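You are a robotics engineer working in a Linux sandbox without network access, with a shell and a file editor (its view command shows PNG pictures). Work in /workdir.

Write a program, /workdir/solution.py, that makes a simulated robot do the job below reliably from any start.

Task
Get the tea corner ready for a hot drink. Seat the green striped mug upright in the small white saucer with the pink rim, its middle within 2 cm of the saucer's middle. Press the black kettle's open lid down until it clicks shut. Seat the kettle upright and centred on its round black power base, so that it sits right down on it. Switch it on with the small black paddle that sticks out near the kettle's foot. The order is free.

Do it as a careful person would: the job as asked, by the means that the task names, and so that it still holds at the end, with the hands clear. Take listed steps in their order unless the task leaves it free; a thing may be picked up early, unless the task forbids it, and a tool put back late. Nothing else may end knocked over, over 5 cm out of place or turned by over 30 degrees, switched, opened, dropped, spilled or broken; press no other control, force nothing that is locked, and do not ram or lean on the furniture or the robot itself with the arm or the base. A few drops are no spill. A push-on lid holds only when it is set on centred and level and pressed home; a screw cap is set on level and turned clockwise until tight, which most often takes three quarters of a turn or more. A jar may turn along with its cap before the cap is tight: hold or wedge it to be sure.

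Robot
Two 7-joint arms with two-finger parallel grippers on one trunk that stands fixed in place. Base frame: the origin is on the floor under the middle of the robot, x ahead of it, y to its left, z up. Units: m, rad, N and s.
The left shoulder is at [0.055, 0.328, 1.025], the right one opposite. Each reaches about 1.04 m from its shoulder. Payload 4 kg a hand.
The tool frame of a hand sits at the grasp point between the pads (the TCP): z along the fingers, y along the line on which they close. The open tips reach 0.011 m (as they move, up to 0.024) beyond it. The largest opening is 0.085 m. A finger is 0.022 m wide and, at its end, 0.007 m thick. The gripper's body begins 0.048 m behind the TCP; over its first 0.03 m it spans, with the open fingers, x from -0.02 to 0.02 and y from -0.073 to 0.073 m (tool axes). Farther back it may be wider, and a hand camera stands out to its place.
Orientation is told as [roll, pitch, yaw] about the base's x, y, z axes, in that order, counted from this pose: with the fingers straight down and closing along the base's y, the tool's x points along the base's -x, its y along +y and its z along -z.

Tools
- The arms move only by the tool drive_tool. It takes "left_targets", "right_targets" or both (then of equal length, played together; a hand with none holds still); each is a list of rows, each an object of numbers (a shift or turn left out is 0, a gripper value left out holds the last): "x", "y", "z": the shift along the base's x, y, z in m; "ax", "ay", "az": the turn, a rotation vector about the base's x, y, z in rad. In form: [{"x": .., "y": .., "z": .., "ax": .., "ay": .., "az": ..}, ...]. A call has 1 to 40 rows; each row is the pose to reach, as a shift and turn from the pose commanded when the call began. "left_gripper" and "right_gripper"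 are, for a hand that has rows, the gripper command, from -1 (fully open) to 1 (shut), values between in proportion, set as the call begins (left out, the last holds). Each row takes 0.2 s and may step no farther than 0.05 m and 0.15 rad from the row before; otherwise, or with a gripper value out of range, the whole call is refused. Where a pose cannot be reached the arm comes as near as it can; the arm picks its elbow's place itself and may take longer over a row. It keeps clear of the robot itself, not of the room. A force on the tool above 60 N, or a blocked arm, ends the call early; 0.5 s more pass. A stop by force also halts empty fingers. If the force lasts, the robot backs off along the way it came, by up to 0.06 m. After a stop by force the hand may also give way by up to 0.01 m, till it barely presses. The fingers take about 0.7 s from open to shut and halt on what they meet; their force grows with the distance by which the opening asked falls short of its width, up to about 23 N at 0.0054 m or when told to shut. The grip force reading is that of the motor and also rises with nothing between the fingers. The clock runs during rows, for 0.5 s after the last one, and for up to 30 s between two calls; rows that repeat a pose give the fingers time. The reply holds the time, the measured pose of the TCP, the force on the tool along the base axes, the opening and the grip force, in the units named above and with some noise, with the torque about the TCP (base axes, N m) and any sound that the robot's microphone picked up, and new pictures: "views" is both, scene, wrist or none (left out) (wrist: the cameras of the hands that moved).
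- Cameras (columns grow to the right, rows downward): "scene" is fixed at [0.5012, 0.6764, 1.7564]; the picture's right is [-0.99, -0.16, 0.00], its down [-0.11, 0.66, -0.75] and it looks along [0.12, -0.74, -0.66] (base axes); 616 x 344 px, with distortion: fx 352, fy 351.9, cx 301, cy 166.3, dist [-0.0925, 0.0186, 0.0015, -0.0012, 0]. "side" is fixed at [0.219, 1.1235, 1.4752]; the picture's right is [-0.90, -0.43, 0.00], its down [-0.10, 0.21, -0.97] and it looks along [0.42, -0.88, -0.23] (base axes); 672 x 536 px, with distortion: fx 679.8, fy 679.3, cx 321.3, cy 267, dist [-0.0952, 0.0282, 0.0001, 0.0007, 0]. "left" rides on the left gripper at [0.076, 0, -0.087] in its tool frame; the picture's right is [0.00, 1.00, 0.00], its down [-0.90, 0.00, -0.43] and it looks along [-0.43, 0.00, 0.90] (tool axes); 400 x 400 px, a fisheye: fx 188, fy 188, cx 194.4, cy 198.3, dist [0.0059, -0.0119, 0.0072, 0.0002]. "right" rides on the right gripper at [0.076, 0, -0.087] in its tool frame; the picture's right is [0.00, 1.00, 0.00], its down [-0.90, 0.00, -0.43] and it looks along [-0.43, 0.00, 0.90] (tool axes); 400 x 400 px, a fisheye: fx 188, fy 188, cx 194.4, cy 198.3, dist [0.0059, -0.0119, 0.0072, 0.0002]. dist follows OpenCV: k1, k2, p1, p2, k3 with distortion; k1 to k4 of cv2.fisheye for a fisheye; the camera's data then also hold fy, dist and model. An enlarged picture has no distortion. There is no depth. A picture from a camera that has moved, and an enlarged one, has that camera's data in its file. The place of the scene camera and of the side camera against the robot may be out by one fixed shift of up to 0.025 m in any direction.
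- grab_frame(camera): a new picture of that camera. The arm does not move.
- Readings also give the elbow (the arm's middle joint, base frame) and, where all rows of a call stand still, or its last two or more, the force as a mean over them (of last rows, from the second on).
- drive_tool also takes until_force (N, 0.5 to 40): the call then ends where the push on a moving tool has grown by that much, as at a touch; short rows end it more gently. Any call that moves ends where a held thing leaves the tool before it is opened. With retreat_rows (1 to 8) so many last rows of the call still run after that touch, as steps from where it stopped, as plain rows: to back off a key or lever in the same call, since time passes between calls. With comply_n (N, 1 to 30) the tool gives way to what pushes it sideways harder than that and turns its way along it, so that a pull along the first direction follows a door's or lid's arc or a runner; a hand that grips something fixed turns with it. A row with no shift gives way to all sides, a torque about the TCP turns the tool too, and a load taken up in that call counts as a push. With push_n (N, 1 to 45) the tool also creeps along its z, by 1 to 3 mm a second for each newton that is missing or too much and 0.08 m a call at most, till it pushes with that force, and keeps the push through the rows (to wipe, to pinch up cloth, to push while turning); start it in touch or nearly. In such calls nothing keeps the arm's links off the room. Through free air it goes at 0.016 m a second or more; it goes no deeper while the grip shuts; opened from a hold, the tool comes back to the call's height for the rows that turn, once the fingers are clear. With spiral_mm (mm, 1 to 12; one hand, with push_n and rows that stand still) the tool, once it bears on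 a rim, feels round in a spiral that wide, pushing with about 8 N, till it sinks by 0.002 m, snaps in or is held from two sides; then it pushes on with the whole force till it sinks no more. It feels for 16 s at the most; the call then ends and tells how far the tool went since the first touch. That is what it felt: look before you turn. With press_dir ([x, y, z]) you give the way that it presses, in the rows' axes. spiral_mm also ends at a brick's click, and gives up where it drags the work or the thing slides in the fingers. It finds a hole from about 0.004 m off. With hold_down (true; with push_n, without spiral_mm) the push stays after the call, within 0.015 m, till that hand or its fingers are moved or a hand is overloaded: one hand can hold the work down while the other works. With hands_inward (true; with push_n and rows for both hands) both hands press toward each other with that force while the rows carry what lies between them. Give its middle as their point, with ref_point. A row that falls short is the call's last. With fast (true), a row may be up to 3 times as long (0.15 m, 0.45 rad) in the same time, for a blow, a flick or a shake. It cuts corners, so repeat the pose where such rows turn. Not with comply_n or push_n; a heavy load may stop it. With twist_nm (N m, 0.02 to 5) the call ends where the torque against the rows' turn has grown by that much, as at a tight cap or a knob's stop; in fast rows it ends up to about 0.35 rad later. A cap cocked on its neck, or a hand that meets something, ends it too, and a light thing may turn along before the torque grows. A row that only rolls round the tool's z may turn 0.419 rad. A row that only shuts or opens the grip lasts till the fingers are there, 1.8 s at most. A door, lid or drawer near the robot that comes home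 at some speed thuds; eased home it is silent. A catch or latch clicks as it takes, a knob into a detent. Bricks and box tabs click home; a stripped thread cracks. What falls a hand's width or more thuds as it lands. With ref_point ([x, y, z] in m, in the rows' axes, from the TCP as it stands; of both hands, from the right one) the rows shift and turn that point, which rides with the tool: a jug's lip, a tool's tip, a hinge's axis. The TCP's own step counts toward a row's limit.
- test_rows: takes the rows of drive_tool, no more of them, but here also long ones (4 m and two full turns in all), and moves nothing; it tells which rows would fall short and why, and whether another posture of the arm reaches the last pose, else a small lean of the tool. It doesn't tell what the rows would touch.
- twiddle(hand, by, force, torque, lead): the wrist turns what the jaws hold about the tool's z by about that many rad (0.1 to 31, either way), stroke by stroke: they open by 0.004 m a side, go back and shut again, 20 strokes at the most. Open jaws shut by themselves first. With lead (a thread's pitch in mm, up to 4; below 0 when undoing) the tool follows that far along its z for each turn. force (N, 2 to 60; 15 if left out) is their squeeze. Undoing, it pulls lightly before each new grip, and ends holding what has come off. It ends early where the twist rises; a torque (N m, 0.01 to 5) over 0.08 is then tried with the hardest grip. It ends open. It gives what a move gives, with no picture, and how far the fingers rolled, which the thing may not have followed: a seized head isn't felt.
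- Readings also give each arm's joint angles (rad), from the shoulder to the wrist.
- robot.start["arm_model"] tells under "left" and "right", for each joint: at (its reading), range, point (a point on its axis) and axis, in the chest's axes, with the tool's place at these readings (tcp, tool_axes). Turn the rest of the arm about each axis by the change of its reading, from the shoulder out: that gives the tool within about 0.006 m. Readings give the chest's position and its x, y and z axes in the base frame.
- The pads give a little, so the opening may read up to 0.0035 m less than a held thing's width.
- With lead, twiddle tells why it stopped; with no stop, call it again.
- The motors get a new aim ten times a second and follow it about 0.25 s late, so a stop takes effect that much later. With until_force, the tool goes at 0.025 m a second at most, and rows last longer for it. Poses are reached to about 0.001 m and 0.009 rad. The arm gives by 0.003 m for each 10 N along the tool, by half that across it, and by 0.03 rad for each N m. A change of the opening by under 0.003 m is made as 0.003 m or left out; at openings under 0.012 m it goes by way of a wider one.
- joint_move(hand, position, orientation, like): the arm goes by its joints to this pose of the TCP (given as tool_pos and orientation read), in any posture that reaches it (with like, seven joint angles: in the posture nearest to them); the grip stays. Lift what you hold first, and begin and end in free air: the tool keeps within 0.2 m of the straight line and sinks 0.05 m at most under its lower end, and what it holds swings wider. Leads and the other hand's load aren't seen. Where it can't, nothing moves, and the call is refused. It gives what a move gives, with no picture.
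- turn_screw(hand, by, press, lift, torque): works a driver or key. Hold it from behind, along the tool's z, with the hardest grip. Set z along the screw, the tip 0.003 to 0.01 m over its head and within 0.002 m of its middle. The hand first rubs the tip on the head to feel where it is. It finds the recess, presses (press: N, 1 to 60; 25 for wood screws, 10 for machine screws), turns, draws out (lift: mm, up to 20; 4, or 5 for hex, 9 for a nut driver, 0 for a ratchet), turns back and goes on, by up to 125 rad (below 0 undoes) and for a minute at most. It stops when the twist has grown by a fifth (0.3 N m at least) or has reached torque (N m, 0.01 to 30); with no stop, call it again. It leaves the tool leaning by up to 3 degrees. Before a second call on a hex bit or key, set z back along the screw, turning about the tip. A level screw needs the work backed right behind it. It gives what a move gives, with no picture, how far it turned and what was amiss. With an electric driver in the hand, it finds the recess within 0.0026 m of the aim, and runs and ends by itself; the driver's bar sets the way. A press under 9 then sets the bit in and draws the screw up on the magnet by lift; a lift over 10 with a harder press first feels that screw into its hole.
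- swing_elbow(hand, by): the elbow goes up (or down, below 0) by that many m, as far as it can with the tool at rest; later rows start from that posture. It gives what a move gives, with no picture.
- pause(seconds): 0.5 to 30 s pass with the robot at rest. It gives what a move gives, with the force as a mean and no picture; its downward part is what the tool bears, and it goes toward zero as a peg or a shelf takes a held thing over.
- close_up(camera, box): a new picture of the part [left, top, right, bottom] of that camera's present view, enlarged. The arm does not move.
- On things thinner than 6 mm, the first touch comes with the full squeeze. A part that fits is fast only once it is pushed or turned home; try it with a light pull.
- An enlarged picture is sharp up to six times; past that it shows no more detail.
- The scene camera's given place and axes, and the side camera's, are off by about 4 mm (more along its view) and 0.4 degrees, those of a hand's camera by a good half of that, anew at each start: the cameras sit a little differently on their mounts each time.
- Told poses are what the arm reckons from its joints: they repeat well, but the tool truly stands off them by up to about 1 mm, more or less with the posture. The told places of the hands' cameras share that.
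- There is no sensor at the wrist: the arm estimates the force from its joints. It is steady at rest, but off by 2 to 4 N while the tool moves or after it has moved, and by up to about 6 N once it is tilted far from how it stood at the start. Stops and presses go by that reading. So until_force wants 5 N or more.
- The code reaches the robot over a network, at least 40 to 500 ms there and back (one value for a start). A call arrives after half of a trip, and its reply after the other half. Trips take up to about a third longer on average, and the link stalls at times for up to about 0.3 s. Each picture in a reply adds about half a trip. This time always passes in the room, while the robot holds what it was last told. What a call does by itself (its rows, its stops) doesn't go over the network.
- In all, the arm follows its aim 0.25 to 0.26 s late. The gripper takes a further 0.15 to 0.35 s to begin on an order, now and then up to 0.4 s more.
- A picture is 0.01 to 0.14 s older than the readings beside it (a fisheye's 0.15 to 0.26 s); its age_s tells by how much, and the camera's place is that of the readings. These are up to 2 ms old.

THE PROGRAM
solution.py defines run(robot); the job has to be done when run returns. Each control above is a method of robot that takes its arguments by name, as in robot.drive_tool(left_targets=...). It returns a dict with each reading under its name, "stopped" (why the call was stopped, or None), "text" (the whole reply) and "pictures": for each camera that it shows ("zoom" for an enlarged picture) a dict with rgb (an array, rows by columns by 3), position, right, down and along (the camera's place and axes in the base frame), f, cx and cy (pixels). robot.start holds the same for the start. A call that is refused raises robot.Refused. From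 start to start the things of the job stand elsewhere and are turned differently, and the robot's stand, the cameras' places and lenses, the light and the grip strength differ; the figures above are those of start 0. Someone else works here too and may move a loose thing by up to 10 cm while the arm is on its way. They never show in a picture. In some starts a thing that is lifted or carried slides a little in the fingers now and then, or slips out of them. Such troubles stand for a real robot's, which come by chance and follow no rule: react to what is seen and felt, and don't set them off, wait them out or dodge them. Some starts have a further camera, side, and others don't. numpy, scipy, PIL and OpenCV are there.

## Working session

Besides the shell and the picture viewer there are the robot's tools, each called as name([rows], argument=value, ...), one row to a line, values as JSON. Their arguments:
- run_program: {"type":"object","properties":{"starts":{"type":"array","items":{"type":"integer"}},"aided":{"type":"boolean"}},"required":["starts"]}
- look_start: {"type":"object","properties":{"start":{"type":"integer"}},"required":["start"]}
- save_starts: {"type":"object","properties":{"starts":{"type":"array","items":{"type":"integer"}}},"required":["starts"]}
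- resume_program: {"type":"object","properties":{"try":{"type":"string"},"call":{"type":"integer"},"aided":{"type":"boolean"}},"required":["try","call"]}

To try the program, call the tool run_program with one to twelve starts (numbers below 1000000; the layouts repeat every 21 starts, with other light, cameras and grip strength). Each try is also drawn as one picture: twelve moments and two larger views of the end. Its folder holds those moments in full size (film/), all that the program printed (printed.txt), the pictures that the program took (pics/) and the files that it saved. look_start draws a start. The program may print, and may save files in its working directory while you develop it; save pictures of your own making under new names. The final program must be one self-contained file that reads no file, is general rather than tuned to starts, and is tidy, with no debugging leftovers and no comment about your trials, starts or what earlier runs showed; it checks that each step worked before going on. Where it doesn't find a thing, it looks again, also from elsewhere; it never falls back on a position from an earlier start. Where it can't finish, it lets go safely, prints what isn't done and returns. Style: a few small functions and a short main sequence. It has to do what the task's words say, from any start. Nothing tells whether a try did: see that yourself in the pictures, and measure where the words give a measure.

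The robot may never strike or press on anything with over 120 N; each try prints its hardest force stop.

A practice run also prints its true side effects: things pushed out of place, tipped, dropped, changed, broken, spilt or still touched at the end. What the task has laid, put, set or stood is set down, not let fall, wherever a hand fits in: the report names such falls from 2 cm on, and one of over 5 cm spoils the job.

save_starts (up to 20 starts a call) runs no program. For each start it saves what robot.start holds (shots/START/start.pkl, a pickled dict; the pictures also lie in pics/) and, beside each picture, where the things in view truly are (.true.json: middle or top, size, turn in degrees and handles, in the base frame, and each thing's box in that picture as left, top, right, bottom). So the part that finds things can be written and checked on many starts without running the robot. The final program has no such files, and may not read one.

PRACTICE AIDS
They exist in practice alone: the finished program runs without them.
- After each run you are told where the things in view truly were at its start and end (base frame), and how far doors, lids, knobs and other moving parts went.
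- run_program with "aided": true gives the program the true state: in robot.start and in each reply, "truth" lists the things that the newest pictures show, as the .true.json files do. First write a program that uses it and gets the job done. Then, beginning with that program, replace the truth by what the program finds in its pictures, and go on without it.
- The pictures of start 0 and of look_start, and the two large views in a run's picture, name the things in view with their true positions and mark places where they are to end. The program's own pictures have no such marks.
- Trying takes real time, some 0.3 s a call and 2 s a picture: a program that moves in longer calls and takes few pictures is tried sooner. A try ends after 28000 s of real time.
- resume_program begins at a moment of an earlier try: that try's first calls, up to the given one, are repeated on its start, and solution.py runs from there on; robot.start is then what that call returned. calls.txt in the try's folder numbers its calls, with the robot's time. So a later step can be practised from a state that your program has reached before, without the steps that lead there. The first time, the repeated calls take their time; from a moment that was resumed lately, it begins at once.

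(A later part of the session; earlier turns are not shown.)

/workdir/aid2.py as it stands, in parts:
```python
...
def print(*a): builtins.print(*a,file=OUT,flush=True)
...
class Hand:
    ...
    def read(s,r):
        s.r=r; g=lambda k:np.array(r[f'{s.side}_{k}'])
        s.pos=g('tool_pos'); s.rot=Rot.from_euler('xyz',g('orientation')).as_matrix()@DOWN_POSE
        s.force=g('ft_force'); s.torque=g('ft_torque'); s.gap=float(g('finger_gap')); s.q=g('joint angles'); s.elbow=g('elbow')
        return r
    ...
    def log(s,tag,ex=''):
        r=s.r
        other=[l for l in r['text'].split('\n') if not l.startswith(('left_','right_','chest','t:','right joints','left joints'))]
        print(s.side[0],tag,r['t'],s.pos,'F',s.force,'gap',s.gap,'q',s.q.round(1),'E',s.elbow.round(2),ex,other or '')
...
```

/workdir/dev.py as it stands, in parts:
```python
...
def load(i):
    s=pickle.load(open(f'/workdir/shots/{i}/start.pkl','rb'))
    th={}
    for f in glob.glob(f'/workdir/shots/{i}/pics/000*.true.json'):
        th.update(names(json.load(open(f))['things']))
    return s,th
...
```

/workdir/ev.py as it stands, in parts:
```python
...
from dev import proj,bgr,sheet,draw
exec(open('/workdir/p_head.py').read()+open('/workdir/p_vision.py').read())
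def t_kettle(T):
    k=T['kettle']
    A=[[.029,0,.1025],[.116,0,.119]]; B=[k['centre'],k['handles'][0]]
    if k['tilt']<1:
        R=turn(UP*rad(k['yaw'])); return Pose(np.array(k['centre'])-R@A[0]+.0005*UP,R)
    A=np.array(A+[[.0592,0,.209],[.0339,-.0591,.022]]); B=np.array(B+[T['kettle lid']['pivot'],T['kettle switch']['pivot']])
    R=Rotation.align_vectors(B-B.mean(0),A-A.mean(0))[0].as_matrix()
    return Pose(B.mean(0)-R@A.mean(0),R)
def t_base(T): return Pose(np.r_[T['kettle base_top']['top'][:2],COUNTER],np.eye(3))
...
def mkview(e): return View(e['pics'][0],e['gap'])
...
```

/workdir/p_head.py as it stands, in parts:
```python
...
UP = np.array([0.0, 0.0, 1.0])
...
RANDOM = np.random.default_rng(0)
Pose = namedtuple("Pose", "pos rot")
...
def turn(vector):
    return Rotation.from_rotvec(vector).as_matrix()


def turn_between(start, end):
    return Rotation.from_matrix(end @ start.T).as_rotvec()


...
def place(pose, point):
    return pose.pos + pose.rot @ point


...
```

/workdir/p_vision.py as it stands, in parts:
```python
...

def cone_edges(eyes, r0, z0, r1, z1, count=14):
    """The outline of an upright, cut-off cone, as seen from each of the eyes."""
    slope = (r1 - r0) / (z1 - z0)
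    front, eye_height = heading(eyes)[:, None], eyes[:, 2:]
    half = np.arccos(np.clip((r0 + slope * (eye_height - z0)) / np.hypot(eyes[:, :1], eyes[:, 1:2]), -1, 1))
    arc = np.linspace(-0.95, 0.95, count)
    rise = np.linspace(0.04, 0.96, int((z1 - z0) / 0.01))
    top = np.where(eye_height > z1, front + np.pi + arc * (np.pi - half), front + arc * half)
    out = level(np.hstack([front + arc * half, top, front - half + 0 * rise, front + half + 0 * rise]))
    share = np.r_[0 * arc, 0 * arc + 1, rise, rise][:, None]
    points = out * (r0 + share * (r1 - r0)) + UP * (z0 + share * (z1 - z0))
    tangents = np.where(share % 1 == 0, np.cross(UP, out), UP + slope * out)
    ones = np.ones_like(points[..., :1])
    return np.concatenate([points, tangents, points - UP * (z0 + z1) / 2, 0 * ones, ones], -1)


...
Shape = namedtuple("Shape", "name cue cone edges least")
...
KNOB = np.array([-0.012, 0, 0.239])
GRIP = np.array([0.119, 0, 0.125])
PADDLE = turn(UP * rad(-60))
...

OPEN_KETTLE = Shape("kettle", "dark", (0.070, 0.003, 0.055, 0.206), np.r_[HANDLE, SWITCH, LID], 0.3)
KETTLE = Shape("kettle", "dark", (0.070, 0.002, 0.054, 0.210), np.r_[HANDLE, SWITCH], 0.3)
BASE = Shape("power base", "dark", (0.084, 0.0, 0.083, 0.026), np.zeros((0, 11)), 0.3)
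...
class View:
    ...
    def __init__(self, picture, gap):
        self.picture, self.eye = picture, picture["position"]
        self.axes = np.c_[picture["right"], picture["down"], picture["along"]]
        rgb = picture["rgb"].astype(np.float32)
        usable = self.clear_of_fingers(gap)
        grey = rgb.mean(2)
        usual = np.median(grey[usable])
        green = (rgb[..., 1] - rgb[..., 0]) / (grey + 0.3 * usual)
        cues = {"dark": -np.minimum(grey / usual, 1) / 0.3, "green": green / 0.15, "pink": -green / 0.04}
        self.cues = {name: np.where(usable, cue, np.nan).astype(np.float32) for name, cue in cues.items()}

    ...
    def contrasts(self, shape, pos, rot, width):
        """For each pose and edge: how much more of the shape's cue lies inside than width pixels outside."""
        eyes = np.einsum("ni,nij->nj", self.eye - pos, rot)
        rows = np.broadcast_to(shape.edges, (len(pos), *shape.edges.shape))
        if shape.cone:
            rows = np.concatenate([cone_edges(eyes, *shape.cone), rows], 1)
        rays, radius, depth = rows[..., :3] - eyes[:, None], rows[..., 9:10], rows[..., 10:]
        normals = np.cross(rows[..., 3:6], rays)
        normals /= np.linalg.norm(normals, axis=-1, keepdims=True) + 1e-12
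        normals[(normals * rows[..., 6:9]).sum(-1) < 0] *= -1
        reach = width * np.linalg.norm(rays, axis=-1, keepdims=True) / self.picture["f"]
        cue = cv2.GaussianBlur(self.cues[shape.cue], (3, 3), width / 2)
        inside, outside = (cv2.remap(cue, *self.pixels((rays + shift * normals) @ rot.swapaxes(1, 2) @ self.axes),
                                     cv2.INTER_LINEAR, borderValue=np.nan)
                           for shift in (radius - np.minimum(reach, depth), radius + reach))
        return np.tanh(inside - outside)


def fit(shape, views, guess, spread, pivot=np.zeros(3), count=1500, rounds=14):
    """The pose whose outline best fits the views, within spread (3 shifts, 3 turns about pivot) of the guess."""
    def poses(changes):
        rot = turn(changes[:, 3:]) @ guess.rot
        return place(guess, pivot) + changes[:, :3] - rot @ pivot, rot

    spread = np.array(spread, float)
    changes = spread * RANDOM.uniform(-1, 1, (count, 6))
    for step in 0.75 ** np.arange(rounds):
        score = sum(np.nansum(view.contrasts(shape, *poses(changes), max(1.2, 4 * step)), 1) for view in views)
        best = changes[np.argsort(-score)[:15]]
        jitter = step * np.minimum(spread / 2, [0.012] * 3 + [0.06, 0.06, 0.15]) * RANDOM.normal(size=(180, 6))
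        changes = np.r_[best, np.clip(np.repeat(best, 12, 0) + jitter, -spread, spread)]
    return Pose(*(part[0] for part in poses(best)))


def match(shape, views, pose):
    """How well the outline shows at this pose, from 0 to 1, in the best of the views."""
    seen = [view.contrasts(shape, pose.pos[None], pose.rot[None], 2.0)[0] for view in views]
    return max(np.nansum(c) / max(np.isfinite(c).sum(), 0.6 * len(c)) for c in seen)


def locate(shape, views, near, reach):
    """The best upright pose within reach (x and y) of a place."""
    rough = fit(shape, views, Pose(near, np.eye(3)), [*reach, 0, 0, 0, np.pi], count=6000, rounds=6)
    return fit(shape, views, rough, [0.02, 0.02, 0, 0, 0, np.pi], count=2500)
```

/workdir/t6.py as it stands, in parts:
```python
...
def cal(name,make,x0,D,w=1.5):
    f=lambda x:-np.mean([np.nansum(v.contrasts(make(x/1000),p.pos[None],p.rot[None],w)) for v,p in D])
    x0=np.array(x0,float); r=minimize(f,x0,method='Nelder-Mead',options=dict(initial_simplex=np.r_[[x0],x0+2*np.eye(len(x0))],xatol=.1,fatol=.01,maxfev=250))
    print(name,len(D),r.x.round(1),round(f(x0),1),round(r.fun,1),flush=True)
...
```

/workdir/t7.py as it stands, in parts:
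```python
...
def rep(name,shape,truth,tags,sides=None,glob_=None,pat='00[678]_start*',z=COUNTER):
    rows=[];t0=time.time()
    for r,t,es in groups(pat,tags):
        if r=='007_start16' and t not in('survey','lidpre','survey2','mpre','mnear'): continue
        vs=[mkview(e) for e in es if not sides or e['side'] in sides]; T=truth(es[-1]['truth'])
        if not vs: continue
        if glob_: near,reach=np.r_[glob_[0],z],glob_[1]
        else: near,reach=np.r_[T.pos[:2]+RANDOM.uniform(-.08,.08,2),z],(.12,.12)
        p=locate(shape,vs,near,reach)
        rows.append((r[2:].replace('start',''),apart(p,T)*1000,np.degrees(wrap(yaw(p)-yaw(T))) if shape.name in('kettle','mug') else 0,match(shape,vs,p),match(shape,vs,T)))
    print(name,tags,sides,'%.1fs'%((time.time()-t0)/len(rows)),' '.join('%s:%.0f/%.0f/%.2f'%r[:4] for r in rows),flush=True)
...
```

View /workdir/v/a.png

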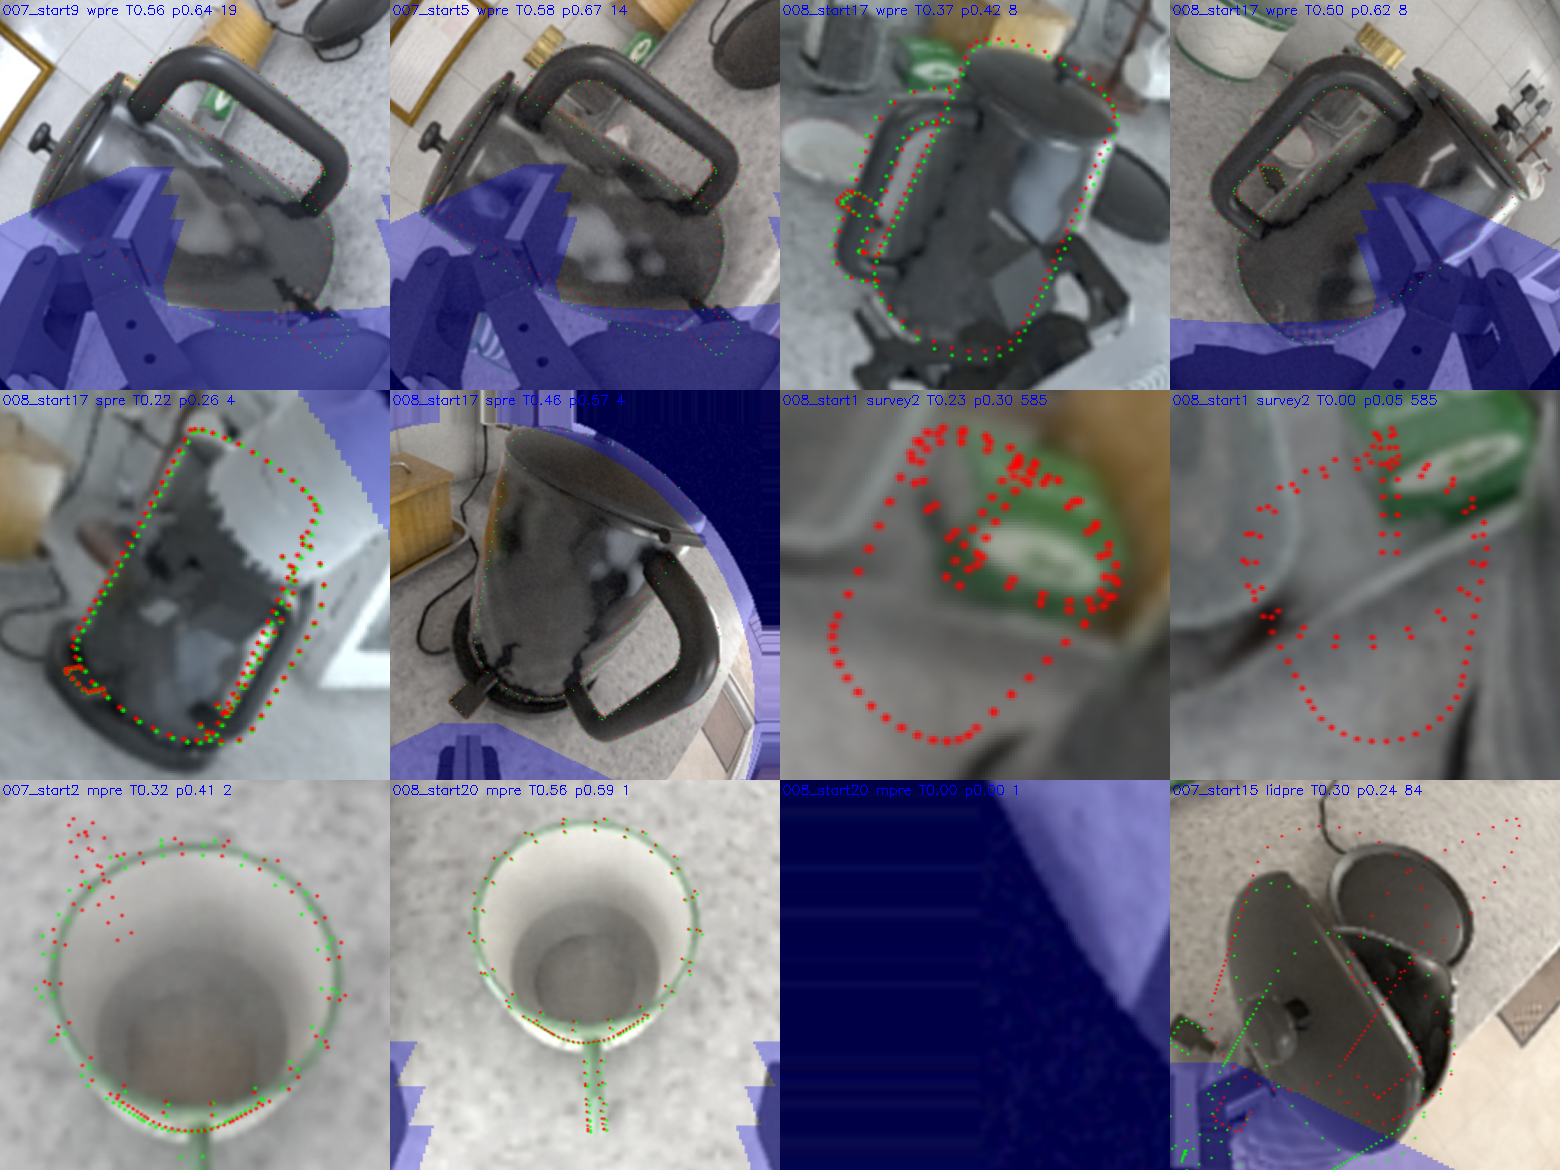

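```bash
cd /workdir && python3 - <<'E'
s=open('p_vision.py').read()
s=s.replace('"green": green / 0.15','"green": green / 0.07')
s=s.replace('''than width pixels outside."""''','''than width (m) outside."""''')
s=s.replace('''        reach = width * np.linalg.norm(rays, axis=-1, keepdims=True) / self.picture["f"]
        cue = cv2.GaussianBlur(self.cues[shape.cue], (3, 3), width / 2)
''','''        pixel = np.linalg.norm(rays, axis=-1, keepdims=True) / self.picture["f"]
        reach = np.maximum(width, 1.2 * pixel)
        blur = np.mean(reach / pixel) / 2
        cue = cv2.GaussianBlur(self.cues[shape.cue], (2 * int(blur + 1) + 1,) * 2, blur)
''')
s=s.replace("max(1.2, 4 * step)","0.01 * step").replace("pose.rot[None], 2.0)","pose.rot[None], 0.004)")
a=s.index('def locate(')
s=s[:a]+'''def locate(shape, views, near, reach):
    """The best upright pose within reach (x and y) of a place."""
    pose = fit(shape, views, Pose(near, np.eye(3)), [*reach, 0, 0, 0, np.pi], count=8000, rounds=8)
    pose = fit(shape, views, pose, [0.01, 0.01, 0, 0, 0, np.pi], rounds=6)
    return fit(shape, views, pose, [0.015, 0.015, 0, 0, 0, 0.2], count=300)

'''
open('p_vision.py','w').write(s)
E
cat > t8.py <<'E'
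from ev import *
for f in sorted(glob.glob('runs/00[678]_start*/log.pkl')):
    if '007_start16' in f: continue
    L=pickle.load(open(f,'rb')); get=lambda *t:[e for e in L if e['tag'] in t]
    sh=get('shut')[0]; k0=t_kettle(get('wpre')[0]['truth'])
    out=[]
    for tag in ('hover','hover2'):
        es=get(tag,tag+'H'); h=[e for e in es if e['side']=='right'][0]; T=t_kettle(es[-1]['truth']); B=t_base(es[-1]['truth'])
        D=h['rot']@sh['rot'].T; g=Pose(h['pos']+D@(k0.pos-sh['pos']),D@k0.rot)
        vs=[mkview(e) for e in es]
        p=fit(KETTLE,vs,g,[.012,.012,.03,.45,.45,.3],GRIP,count=4000)
        b=fit(BASE,vs[:1],B,[.02,.02,0,0,0,0])
        e=(p.pos-T.pos)*1000
        out.append('e %s rot %s g %s b %s m %.2f %.2f'%(e.round(0),np.degrees(turn_between(T.rot,p.rot)).round(0),((place(p,GRIP)-h['pos'])@p.rot*1000).round(0),((b.pos-B.pos)[:2]*1000).round(0),match(KETTLE,vs,p),match(BASE,vs[:1],b)))
    print(f[7:-8].replace('start',''),' | '.join(out).replace('. ',' ').replace('.]',']').replace('  ',' '),flush=True)
E
export OMP_NUM_THREADS=1; (python3 t8.py > /tmp/k.txt 2>&1 &  python3 t7.py o > /tmp/o.txt 2>&1; wait); cat /tmp/k.txt /tmp/o.txt
```

```text
6_0 e [ 3 -6 -4] rot [-0 1 -4] g [-2 -8 -2] b [2 1] m 0.62 0.59 | e [ 1 -11 -4] rot [-3 1 -3] g [-1 -6 -5] b [2 1] m 0.56 0.61
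7_13 e [ 5 -6 1] rot [-0 -1 -3] g [ 1 -6 -8] b [ 4 -0] m 0.55 0.59 | e [ 8 -6 3] rot [-1 -2 -1] g [ 1 -5 -8] b [ 4 -0] m 0.56 0.52
7_15 e [ 1 -7 -0] rot [-0 1 -3] g [ 3 -3 -12] b [1 0] m 0.53 0.57 | e [ 0 -5 -0] rot [-0 1 -2] g [ 3 -3 -11] b [1 2] m 0.60 0.54
7_2 e [ 3 -6 0] rot [-1 -1 -2] g [ 2 -4 -2] b [1 0] m 0.58 0.54 | e [ 3 -11  1] rot [-3 -1 -1] g [ 1 -3 -3] b [ 0 -1] m 0.53 0.55
7_5 e [ 7 -5 -3] rot [-2 -0 0] g [ 3 9 -9] b [4 3] m 0.64 0.57 | e [ 7 -3 -2] rot [-2 -1 1] g [ 2 9 -9] b [3 2] m 0.59 0.61
7_9 e [ 1 -5 2] rot [-2 -1 -1] g [7 0 1] b [-2 1] m 0.65 0.52 | e [ 2 -5 -3] rot [-2 -1 0] g [ 6 1 -1] b [-2 0] m 0.59 0.58
8_1 e [ 4 -7 -2] rot [-1 1 -3] g [-3 -5 -2] b [5 3] m 0.60 0.51 | e [ 5 -6 -2] rot [-1 1 -2] g [-3 -5 -2] b [4 5] m 0.55 0.58
8_16 e [0 6 3] rot [ 4 0 -0] g [ 5  3 -11] b [-1 2] m 0.62 0.46 | e [ 3 -9 -5] rot [-3 -1 -0] g [ 7  3 -10] b [ 1 -1] m 0.66 0.54
8_17 e [ -9 -14 -10] rot [-4 9 -7] g [ -2 -10 19] b [-2 3] m 0.38 0.23 | e [-19 29 -6] rot [16 12 -6] g [ -0 -11 27] b [1 2] m 0.42 0.57
8_18 e [3 2 4] rot [4 0 0] g [ 8  8 -11] b [ 2 -1] m 0.64 0.55 | e [ 5 -9 -1] rot [-2 -1 -1] g [ 7 3 -8] b [ 2 -1] m 0.63 0.56
8_20 e [ 2 -9 4] rot [-2 1 -3] g [-1 -5 2] b [ 4 -2] m 0.58 0.55 | e [ 3 -6 2] rot [ 0 -0 -2] g [-1 0 -0] b [ 3 -0] m 0.59 0.62
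8_7 e [-0 -5 -7] rot [ 1 1 -5] g [ 1 -5 -5] b [1 5] m 0.60 0.62 | e [-1 -8 -6] rot [-0 2 -4] g [-1 -4 -4] b [-1 4] m 0.56 0.61
base ['survey'] None 0.3s 6_0:5/0/0.91 7_13:2/0/0.92 7_15:5/0/0.90 7_16:10/0/0.84 7_2:3/0/0.80 7_5:6/0/0.92 7_9:4/0/0.90 8_1:4/0/0.80 8_16:5/0/0.78 8_17:3/0/0.85 8_18:3/0/0.82 8_20:2/0/0.90 8_7:2/0/0.90
mug ['survey2'] None 0.8s 6_0:3/1/0.38 7_13:3/1/0.54 7_15:2/6/0.55 7_16:2/5/0.35 7_2:5/1/0.44 7_5:3/-2/0.37 7_9:2/3/0.50 8_1:4/4/0.58 8_16:3/4/0.48 8_17:4/5/0.56 8_18:5/5/0.59 8_20:7/2/0.48 8_7:6/23/0.66
mug ['mpre'] None 0.6s 6_0:2/0/0.84 7_13:1/-0/0.85 7_15:2/1/0.73 7_16:1/0/0.83 7_2:2/0/0.82 7_5:3/1/0.82 7_9:2/-0/0.81 8_1:4/1/0.83 8_16:0/0/0.85 8_17:2/0/0.86 8_18:2/-0/0.82 8_20:1/-0/0.82 8_7:6/97/0.63
saucer ['survey2'] None 0.3s 6_0:3/0/0.37 7_13:3/0/0.47 7_15:4/0/0.48 7_16:3/0/0.40 7_2:2/0/0.34 7_5:10/0/0.43 7_9:3/0/0.56 8_1:4/0/0.76 8_16:2/0/0.63 8_17:5/0/0.55 8_18:5/0/0.75 8_20:3/0/0.72 8_7:5/0/0.93
saucer ['mnear'] None 0.2s 6_0:5/0/0.48 7_13:2/0/0.81 7_15:3/0/0.84 7_16:2/0/0.72 7_2:3/0/0.77 7_5:4/0/0.81 7_9:2/0/0.85 8_1:3/0/0.90 8_16:2/0/0.70 8_17:3/0/0.78 8_18:1/0/0.84 8_20:3/0/0.74 8_7:3/0/0.83
```

```bash
cd /workdir && cat > t9.py <<'E'
from ev import *
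from scipy.optimize import minimize
D=[]
for f in sorted(glob.glob('runs/00[678]_start*/log.pkl')):
    if '007_start16' in f: continue
    L=pickle.load(open(f,'rb')); get=lambda *t:[e for e in L if e['tag'] in t]
    sh=get('shut')[0]; k0=t_kettle(get('wpre')[0]['truth']); out=[]
    for tag in ('lift','hover','hover2'):
        es=get(tag,tag+'H',tag+'L'); h=[e for e in es if e['side']=='right'][0]; T=t_kettle(es[-1]['truth'])
        Dm=h['rot']@sh['rot'].T; g=Dm@k0.rot
        th=np.degrees(np.arcsin(abs(T.rot[:,2]@h['rot'][:,1])))
        if tag!='hover': out.append('gap %.1f th %.1f g %s drot %s'%(h['gap']*1e3,th,((h['pos']-T.pos)@T.rot*1000).round(0),np.degrees(Rotation.from_matrix(g.T@T.rot).as_rotvec()).round(0)))
        if tag!='lift' and 'start17' not in f: D.append((mkview([e for e in es if e['side']=='left'][0]),T))
    print(f[7:-8].replace('start',''),' | '.join(out).replace('. ',' ').replace('.]',']').replace('  ',' '))
Z=np.zeros((0,11))
def cal(name,make,x0,D,w=.002):
    f=lambda x:-np.mean([np.nansum(v.contrasts(make(x/1000),p.pos[None],p.rot[None],w)) for v,p in D])
    x0=np.array(x0,float); r=minimize(f,x0,method='Nelder-Mead',options=dict(initial_simplex=np.r_[[x0],x0+2*np.eye(len(x0))],xatol=.1,fatol=.01,maxfev=250))
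    print(name,len(D),r.x.round(1),round(f(x0),1),round(r.fun,1),flush=True)
cal('body',lambda x:Shape('','dark',(x[0],x[1],x[2],x[3]),Z,0),[70,8,54,210],D)
E
python3 t9.py
```

```text
6_0 gap 48.0 th 37.2 g [114  2 127] drot [-0 2 0] | gap 47.6 th 37.4 g [115  2 126] drot [-0 2 0]
7_13 gap 38.4 th 27.5 g [113  4 131] drot [-2 11 -4] | gap 30.0 th 15.7 g [113  5 132] drot [-7 22 0]
7_15 gap 42.0 th 31.8 g [114  1 131] drot [-1 6 -2] | gap 30.8 th 16.7 g [113  1 137] drot [-6 21 1]
7_2 gap 45.4 th 34.8 g [115  3 126] drot [-1 3 -0] | gap 44.6 th 34.2 g [115  4 126] drot [-1 4 -1]
7_5 gap 38.4 th 27.7 g [113 -4 132] drot [ 1 11 3] | gap 34.8 th 22.7 g [112 -4 133] drot [ 4 15 1]
7_9 gap 47.4 th 36.8 g [114 -2 126] drot [ 0 2 -0] | gap 46.7 th 36.2 g [114 -1 124] drot [ 0 3 -0]
8_1 gap 36.8 th 25.9 g [112  3 126] drot [-0 3 -0] | gap 36.8 th 26.0 g [114  2 126] drot [-0 3 -1]
8_16 gap 36.3 th 25.2 g [114 -1 126] drot [-0 4 0] | gap 33.9 th 22.1 g [114 -1 133] drot [-0 7 2]
8_17 gap 38.0 th 27.3 g [114  1 127] drot [-0 2 -1] | gap 22.4 th 0.0 g [115  3 117] drot [-20 29 19]
8_18 gap 43.1 th 32.7 g [114 -1 133] drot [-1 -3 -2] | gap 42.8 th 32.4 g [113 -1 134] drot [-1 -3 -1]
8_20 gap 38.4 th 27.5 g [115  2 126] drot [-1 2 -1] | gap 37.6 th 26.8 g [115  0 127] drot [-1 2 0]
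8_7 gap 38.3 th 27.8 g [114  2 126] drot [ 0 2 -0] | gap 38.9 th 28.0 g [115  2 126] drot [-0 2 -0]
body 22 [ 71.2  10.1  52.6 210.2] -30.2 -30.8
```

```bash
cd /workdir && python3 - <<'E'
s=open('p_vision.py').read()
s=s.replace('''        rot = turn(changes[:, 3:]) @ guess.rot
        return place(guess, pivot) + changes[:, :3] - rot @ pivot, rot''','''        rot = guess.rot @ turn(changes[:, 3:])
        return guess.pos + (pivot + changes[:, :3]) @ guess.rot.T - rot @ pivot, rot''')
s=s.replace("(0.070, 0.002, 0.054, 0.210)","(0.071, 0.008, 0.053, 0.210)").replace("(0.070, 0.003, 0.055, 0.206)","(0.070, 0.006, 0.055, 0.206)").replace("GRIP = np.array([0.119","GRIP = np.array([0.114")
open('p_vision.py','w').write(s)
E
cat > t8.py <<'E'
from ev import *
def wedge(gap): return np.arccos(min(1,.0222/np.hypot(gap,.0262)))-np.arctan2(.0262,gap)
V={'free':([.008,.008,.025,.03,.02,.2],2),'freeL':([.008,.008,.025,.03,.02,.2],1),'tight':([.002,.005,.025,.03,.02,.2],2),'mid':([.004,.006,.025,.02,.01,.2],2),'midL':([.004,.006,.025,.02,.01,.2],1),'none':([0]*6,1)}
res={k:[] for k in V}
for f in sorted(glob.glob('runs/00[678]_start*/log.pkl')):
    if '007_start16' in f or 'start17' in f or '7_start13' in f or '7_start15' in f: continue
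    L=pickle.load(open(f,'rb')); get=lambda *t:[e for e in L if e['tag'] in t]
    sh=get('shut')[0]; k0=t_kettle(get('wpre')[0]['truth']); k0=Pose(k0.pos,k0.rot@turn(UP*RANDOM.normal()*.04))
    for tag in ('hover','hover2'):
        es=get(tag,tag+'H'); h=[e for e in es if e['side']=='right'][0]; T=t_kettle(es[-1]['truth']); B=t_base(es[-1]['truth'])
        R=h['rot']@sh['rot'].T@k0.rot
        R=R@turn([0,np.arcsin(abs(R[:,2]@h['rot'][:,1]))-wedge(h['gap']),0]); g=Pose(h['pos']-R@GRIP,R)
        vs=[mkview(e) for e in es]
        b=fit(BASE,vs[:1],B,[.02,.02,0,0,0,0],count=300)
        for k,(sp,n) in V.items():
            p=fit(KETTLE,vs[:n],g,sp,GRIP,count=1500)
            res[k].append(np.r_[((p.pos-T.pos)-(b.pos-B.pos))*1000,np.degrees(turn_between(T.rot,p.rot)),(p.pos-T.pos)[:2]*1000])
np.set_printoptions(suppress=True,linewidth=200)
for k,r in res.items():
    r=np.array(r); print(k,r.mean(0).round(1),r.std(0).round(1),np.sort(np.hypot(r[:,0],r[:,1]))[-5:].round(1))
E
python3 t8.py
```

```text
free [ 1.1 -4.5 -1.7 -0.5  0.  -0.8  2.7 -3.5] [1.5 4.2 2.8 1.4 0.9 1.4 2.2 4.1] [ 8.1  8.4  9.   9.4 11.8]
freeL [ 0.5 -3.6 -0.9 -0.4  0.2 -0.7  2.2 -2.5] [1.6 3.9 3.4 1.3 0.6 1.6 1.8 4. ] [7.4 7.5 7.6 7.7 9.3]
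tight [ 0.7 -2.2  0.3 -0.7 -0.4 -0.3  2.3 -1.2] [1.3 3.4 3.  1.3 0.8 1.  1.7 2.9] [5.3 5.3 6.1 7.6 8. ]
mid [ 0.8 -2.5 -0.6 -0.2 -0.1 -0.5  2.4 -1.5] [1.3 4.6 2.5 1.3 0.8 1.4 2.  4.3] [ 5.7  5.7  9.6  9.7 10.5]
midL [ 0.5 -2.9 -0.5 -0.3 -0.  -0.7  2.2 -1.9] [1.5 3.7 3.1 1.3 0.7 1.4 1.8 3.9] [5.9 6.4 7.7 8.2 8.4]
none [-3.1 -0.7  4.5 -0.1 -0.1  0.7 -1.5  0.4] [5.2 5.9 3.8 1.4 1.1 1.9 4.2 5.7] [ 7.5  7.5 11.4 17.3 21.9]
```

```bash
cd /workdir && cat > t10.py <<'E'
import ev,sys
from ev import *
def wedge(gap): return np.arccos(min(1,.0222/np.hypot(gap,.0262)))-np.arctan2(.0262,gap)
C=[]
for f in sorted(glob.glob('runs/00[678]_start*/log.pkl')):
    if '007_start16' in f or 'start17' in f or '7_start13' in f or '7_start15' in f: continue
    L=pickle.load(open(f,'rb')); get=lambda *t:[e for e in L if e['tag'] in t]
    sh=get('shut')[0]; k0=t_kettle(get('wpre')[0]['truth']); k0=Pose(k0.pos,k0.rot@turn(UP*RANDOM.normal()*.04))
    for tag in ('hover','hover2'):
        es=get(tag,tag+'H'); h=[e for e in es if e['side']=='right'][0]; T=t_kettle(es[-1]['truth']); B=t_base(es[-1]['truth'])
        R=h['rot']@sh['rot'].T@k0.rot
        R=R@turn([0,np.arcsin(abs(R[:,2]@h['rot'][:,1]))-wedge(h['gap']),0]); g=Pose(h['pos']-R@GRIP,R)
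        C.append((es[0],g,T,B))
np.set_printoptions(suppress=True,linewidth=200)
src=open('p_vision.py').read()
def trial(name,*subs,zoom=False,sp=[.008,.008,.025,.03,.015,.2],rounds=14,body=None):
    s=src
    for a,b in subs:
        assert a in s; s=s.replace(a,b)
    N=dict(vars(ev)); exec(s,N); r=[]
    for e,g,T,B in C:
        v=N['View'](e['pics'][0],e['gap'])
        b=N['fit'](N['BASE'],[v],B,[.02,.02,0,0,0,0],count=300); p=N['fit'](N['KETTLE'],[v],g,sp,GRIP,rounds=rounds)
        d=(T.pos-v.eye)*[1,1,0]; d/=np.linalg.norm(d); A=np.c_[np.cross(UP,d),d]
        r.append(np.r_[((p.pos-T.pos)-(b.pos-B.pos))@A,(p.pos-T.pos)@A,(b.pos-B.pos)@A]*1000)
    r=np.array(r); print(name,r.mean(0).round(1),r.std(0).round(1),np.sort(np.hypot(r[:,0],r[:,1]))[-4:].round(1),flush=True)
cue='-np.minimum(grey / usual, 1) / 0.3'
if sys.argv[1]=='a':
    trial('as is')
    trial('slow',('0.75 **','0.87 **'),rounds=26)
    trial('lin',(cue,'-np.minimum(grey / usual, 1) / 0.7'))
    trial('lin noclip',(cue,'-grey / usual / 0.7'))
else:
    trial('lin w.7',(cue,'-np.minimum(grey / usual, 1) / 0.5'),('1.2 * pixel','0.7 * pixel'))
    trial('noclip w.7 slow',(cue,'-grey / usual / 0.5'),('1.2 * pixel','0.7 * pixel'),('0.75 **','0.87 **'),rounds=26)
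    trial('dense',(cue,'-np.minimum(grey / usual, 1) / 0.5'),('count=14','count=28'),('0.75 **','0.87 **'),rounds=26)
E
export OMP_NUM_THREADS=1; (python3 t10.py a > /tmp/k.txt 2>&1 &  python3 t10.py b > /tmp/o.txt 2>&1; wait); cat /tmp/k.txt /tmp/o.txt
```

```text
as is [-0.7  3.6  1.2  3.3  1.9 -0.4] [1.3 3.7 2.2 3.3 2.1 2. ] [7.6 7.8 8.9 9.6]
slow [-0.9  3.7  1.   3.3  1.9 -0.4] [1.5 3.7 2.4 3.3 2.1 2.1] [7.8 8.  8.  9.8]
lin [-0.7  3.9  1.   3.7  1.7 -0.2] [1.6 4.3 2.4 4.1 2.  2. ] [ 7.8  8.7 10.2 10.4]
lin noclip [-1.   3.7  0.6  3.5  1.7 -0.2] [1.8 3.8 2.6 3.7 2.1 2. ] [7.7 7.8 7.9 9.5]
lin w.7 [-0.9  3.8  0.7  3.7  1.6 -0.1] [2.3 4.3 2.9 4.6 2.2 1.8] [ 7.6  7.8  8.6 14.7]
noclip w.7 slow [-1.1  3.3  0.6  3.2  1.6 -0. ] [2.4 4.3 2.7 4.7 2.2 1.8] [ 7.9  8.4  8.6 10.1]
dense [-0.9  3.3  0.6  3.1  1.6 -0.2] [1.4 3.2 2.1 2.9 1.9 1.9] [7.  7.1 7.5 9.2]
```

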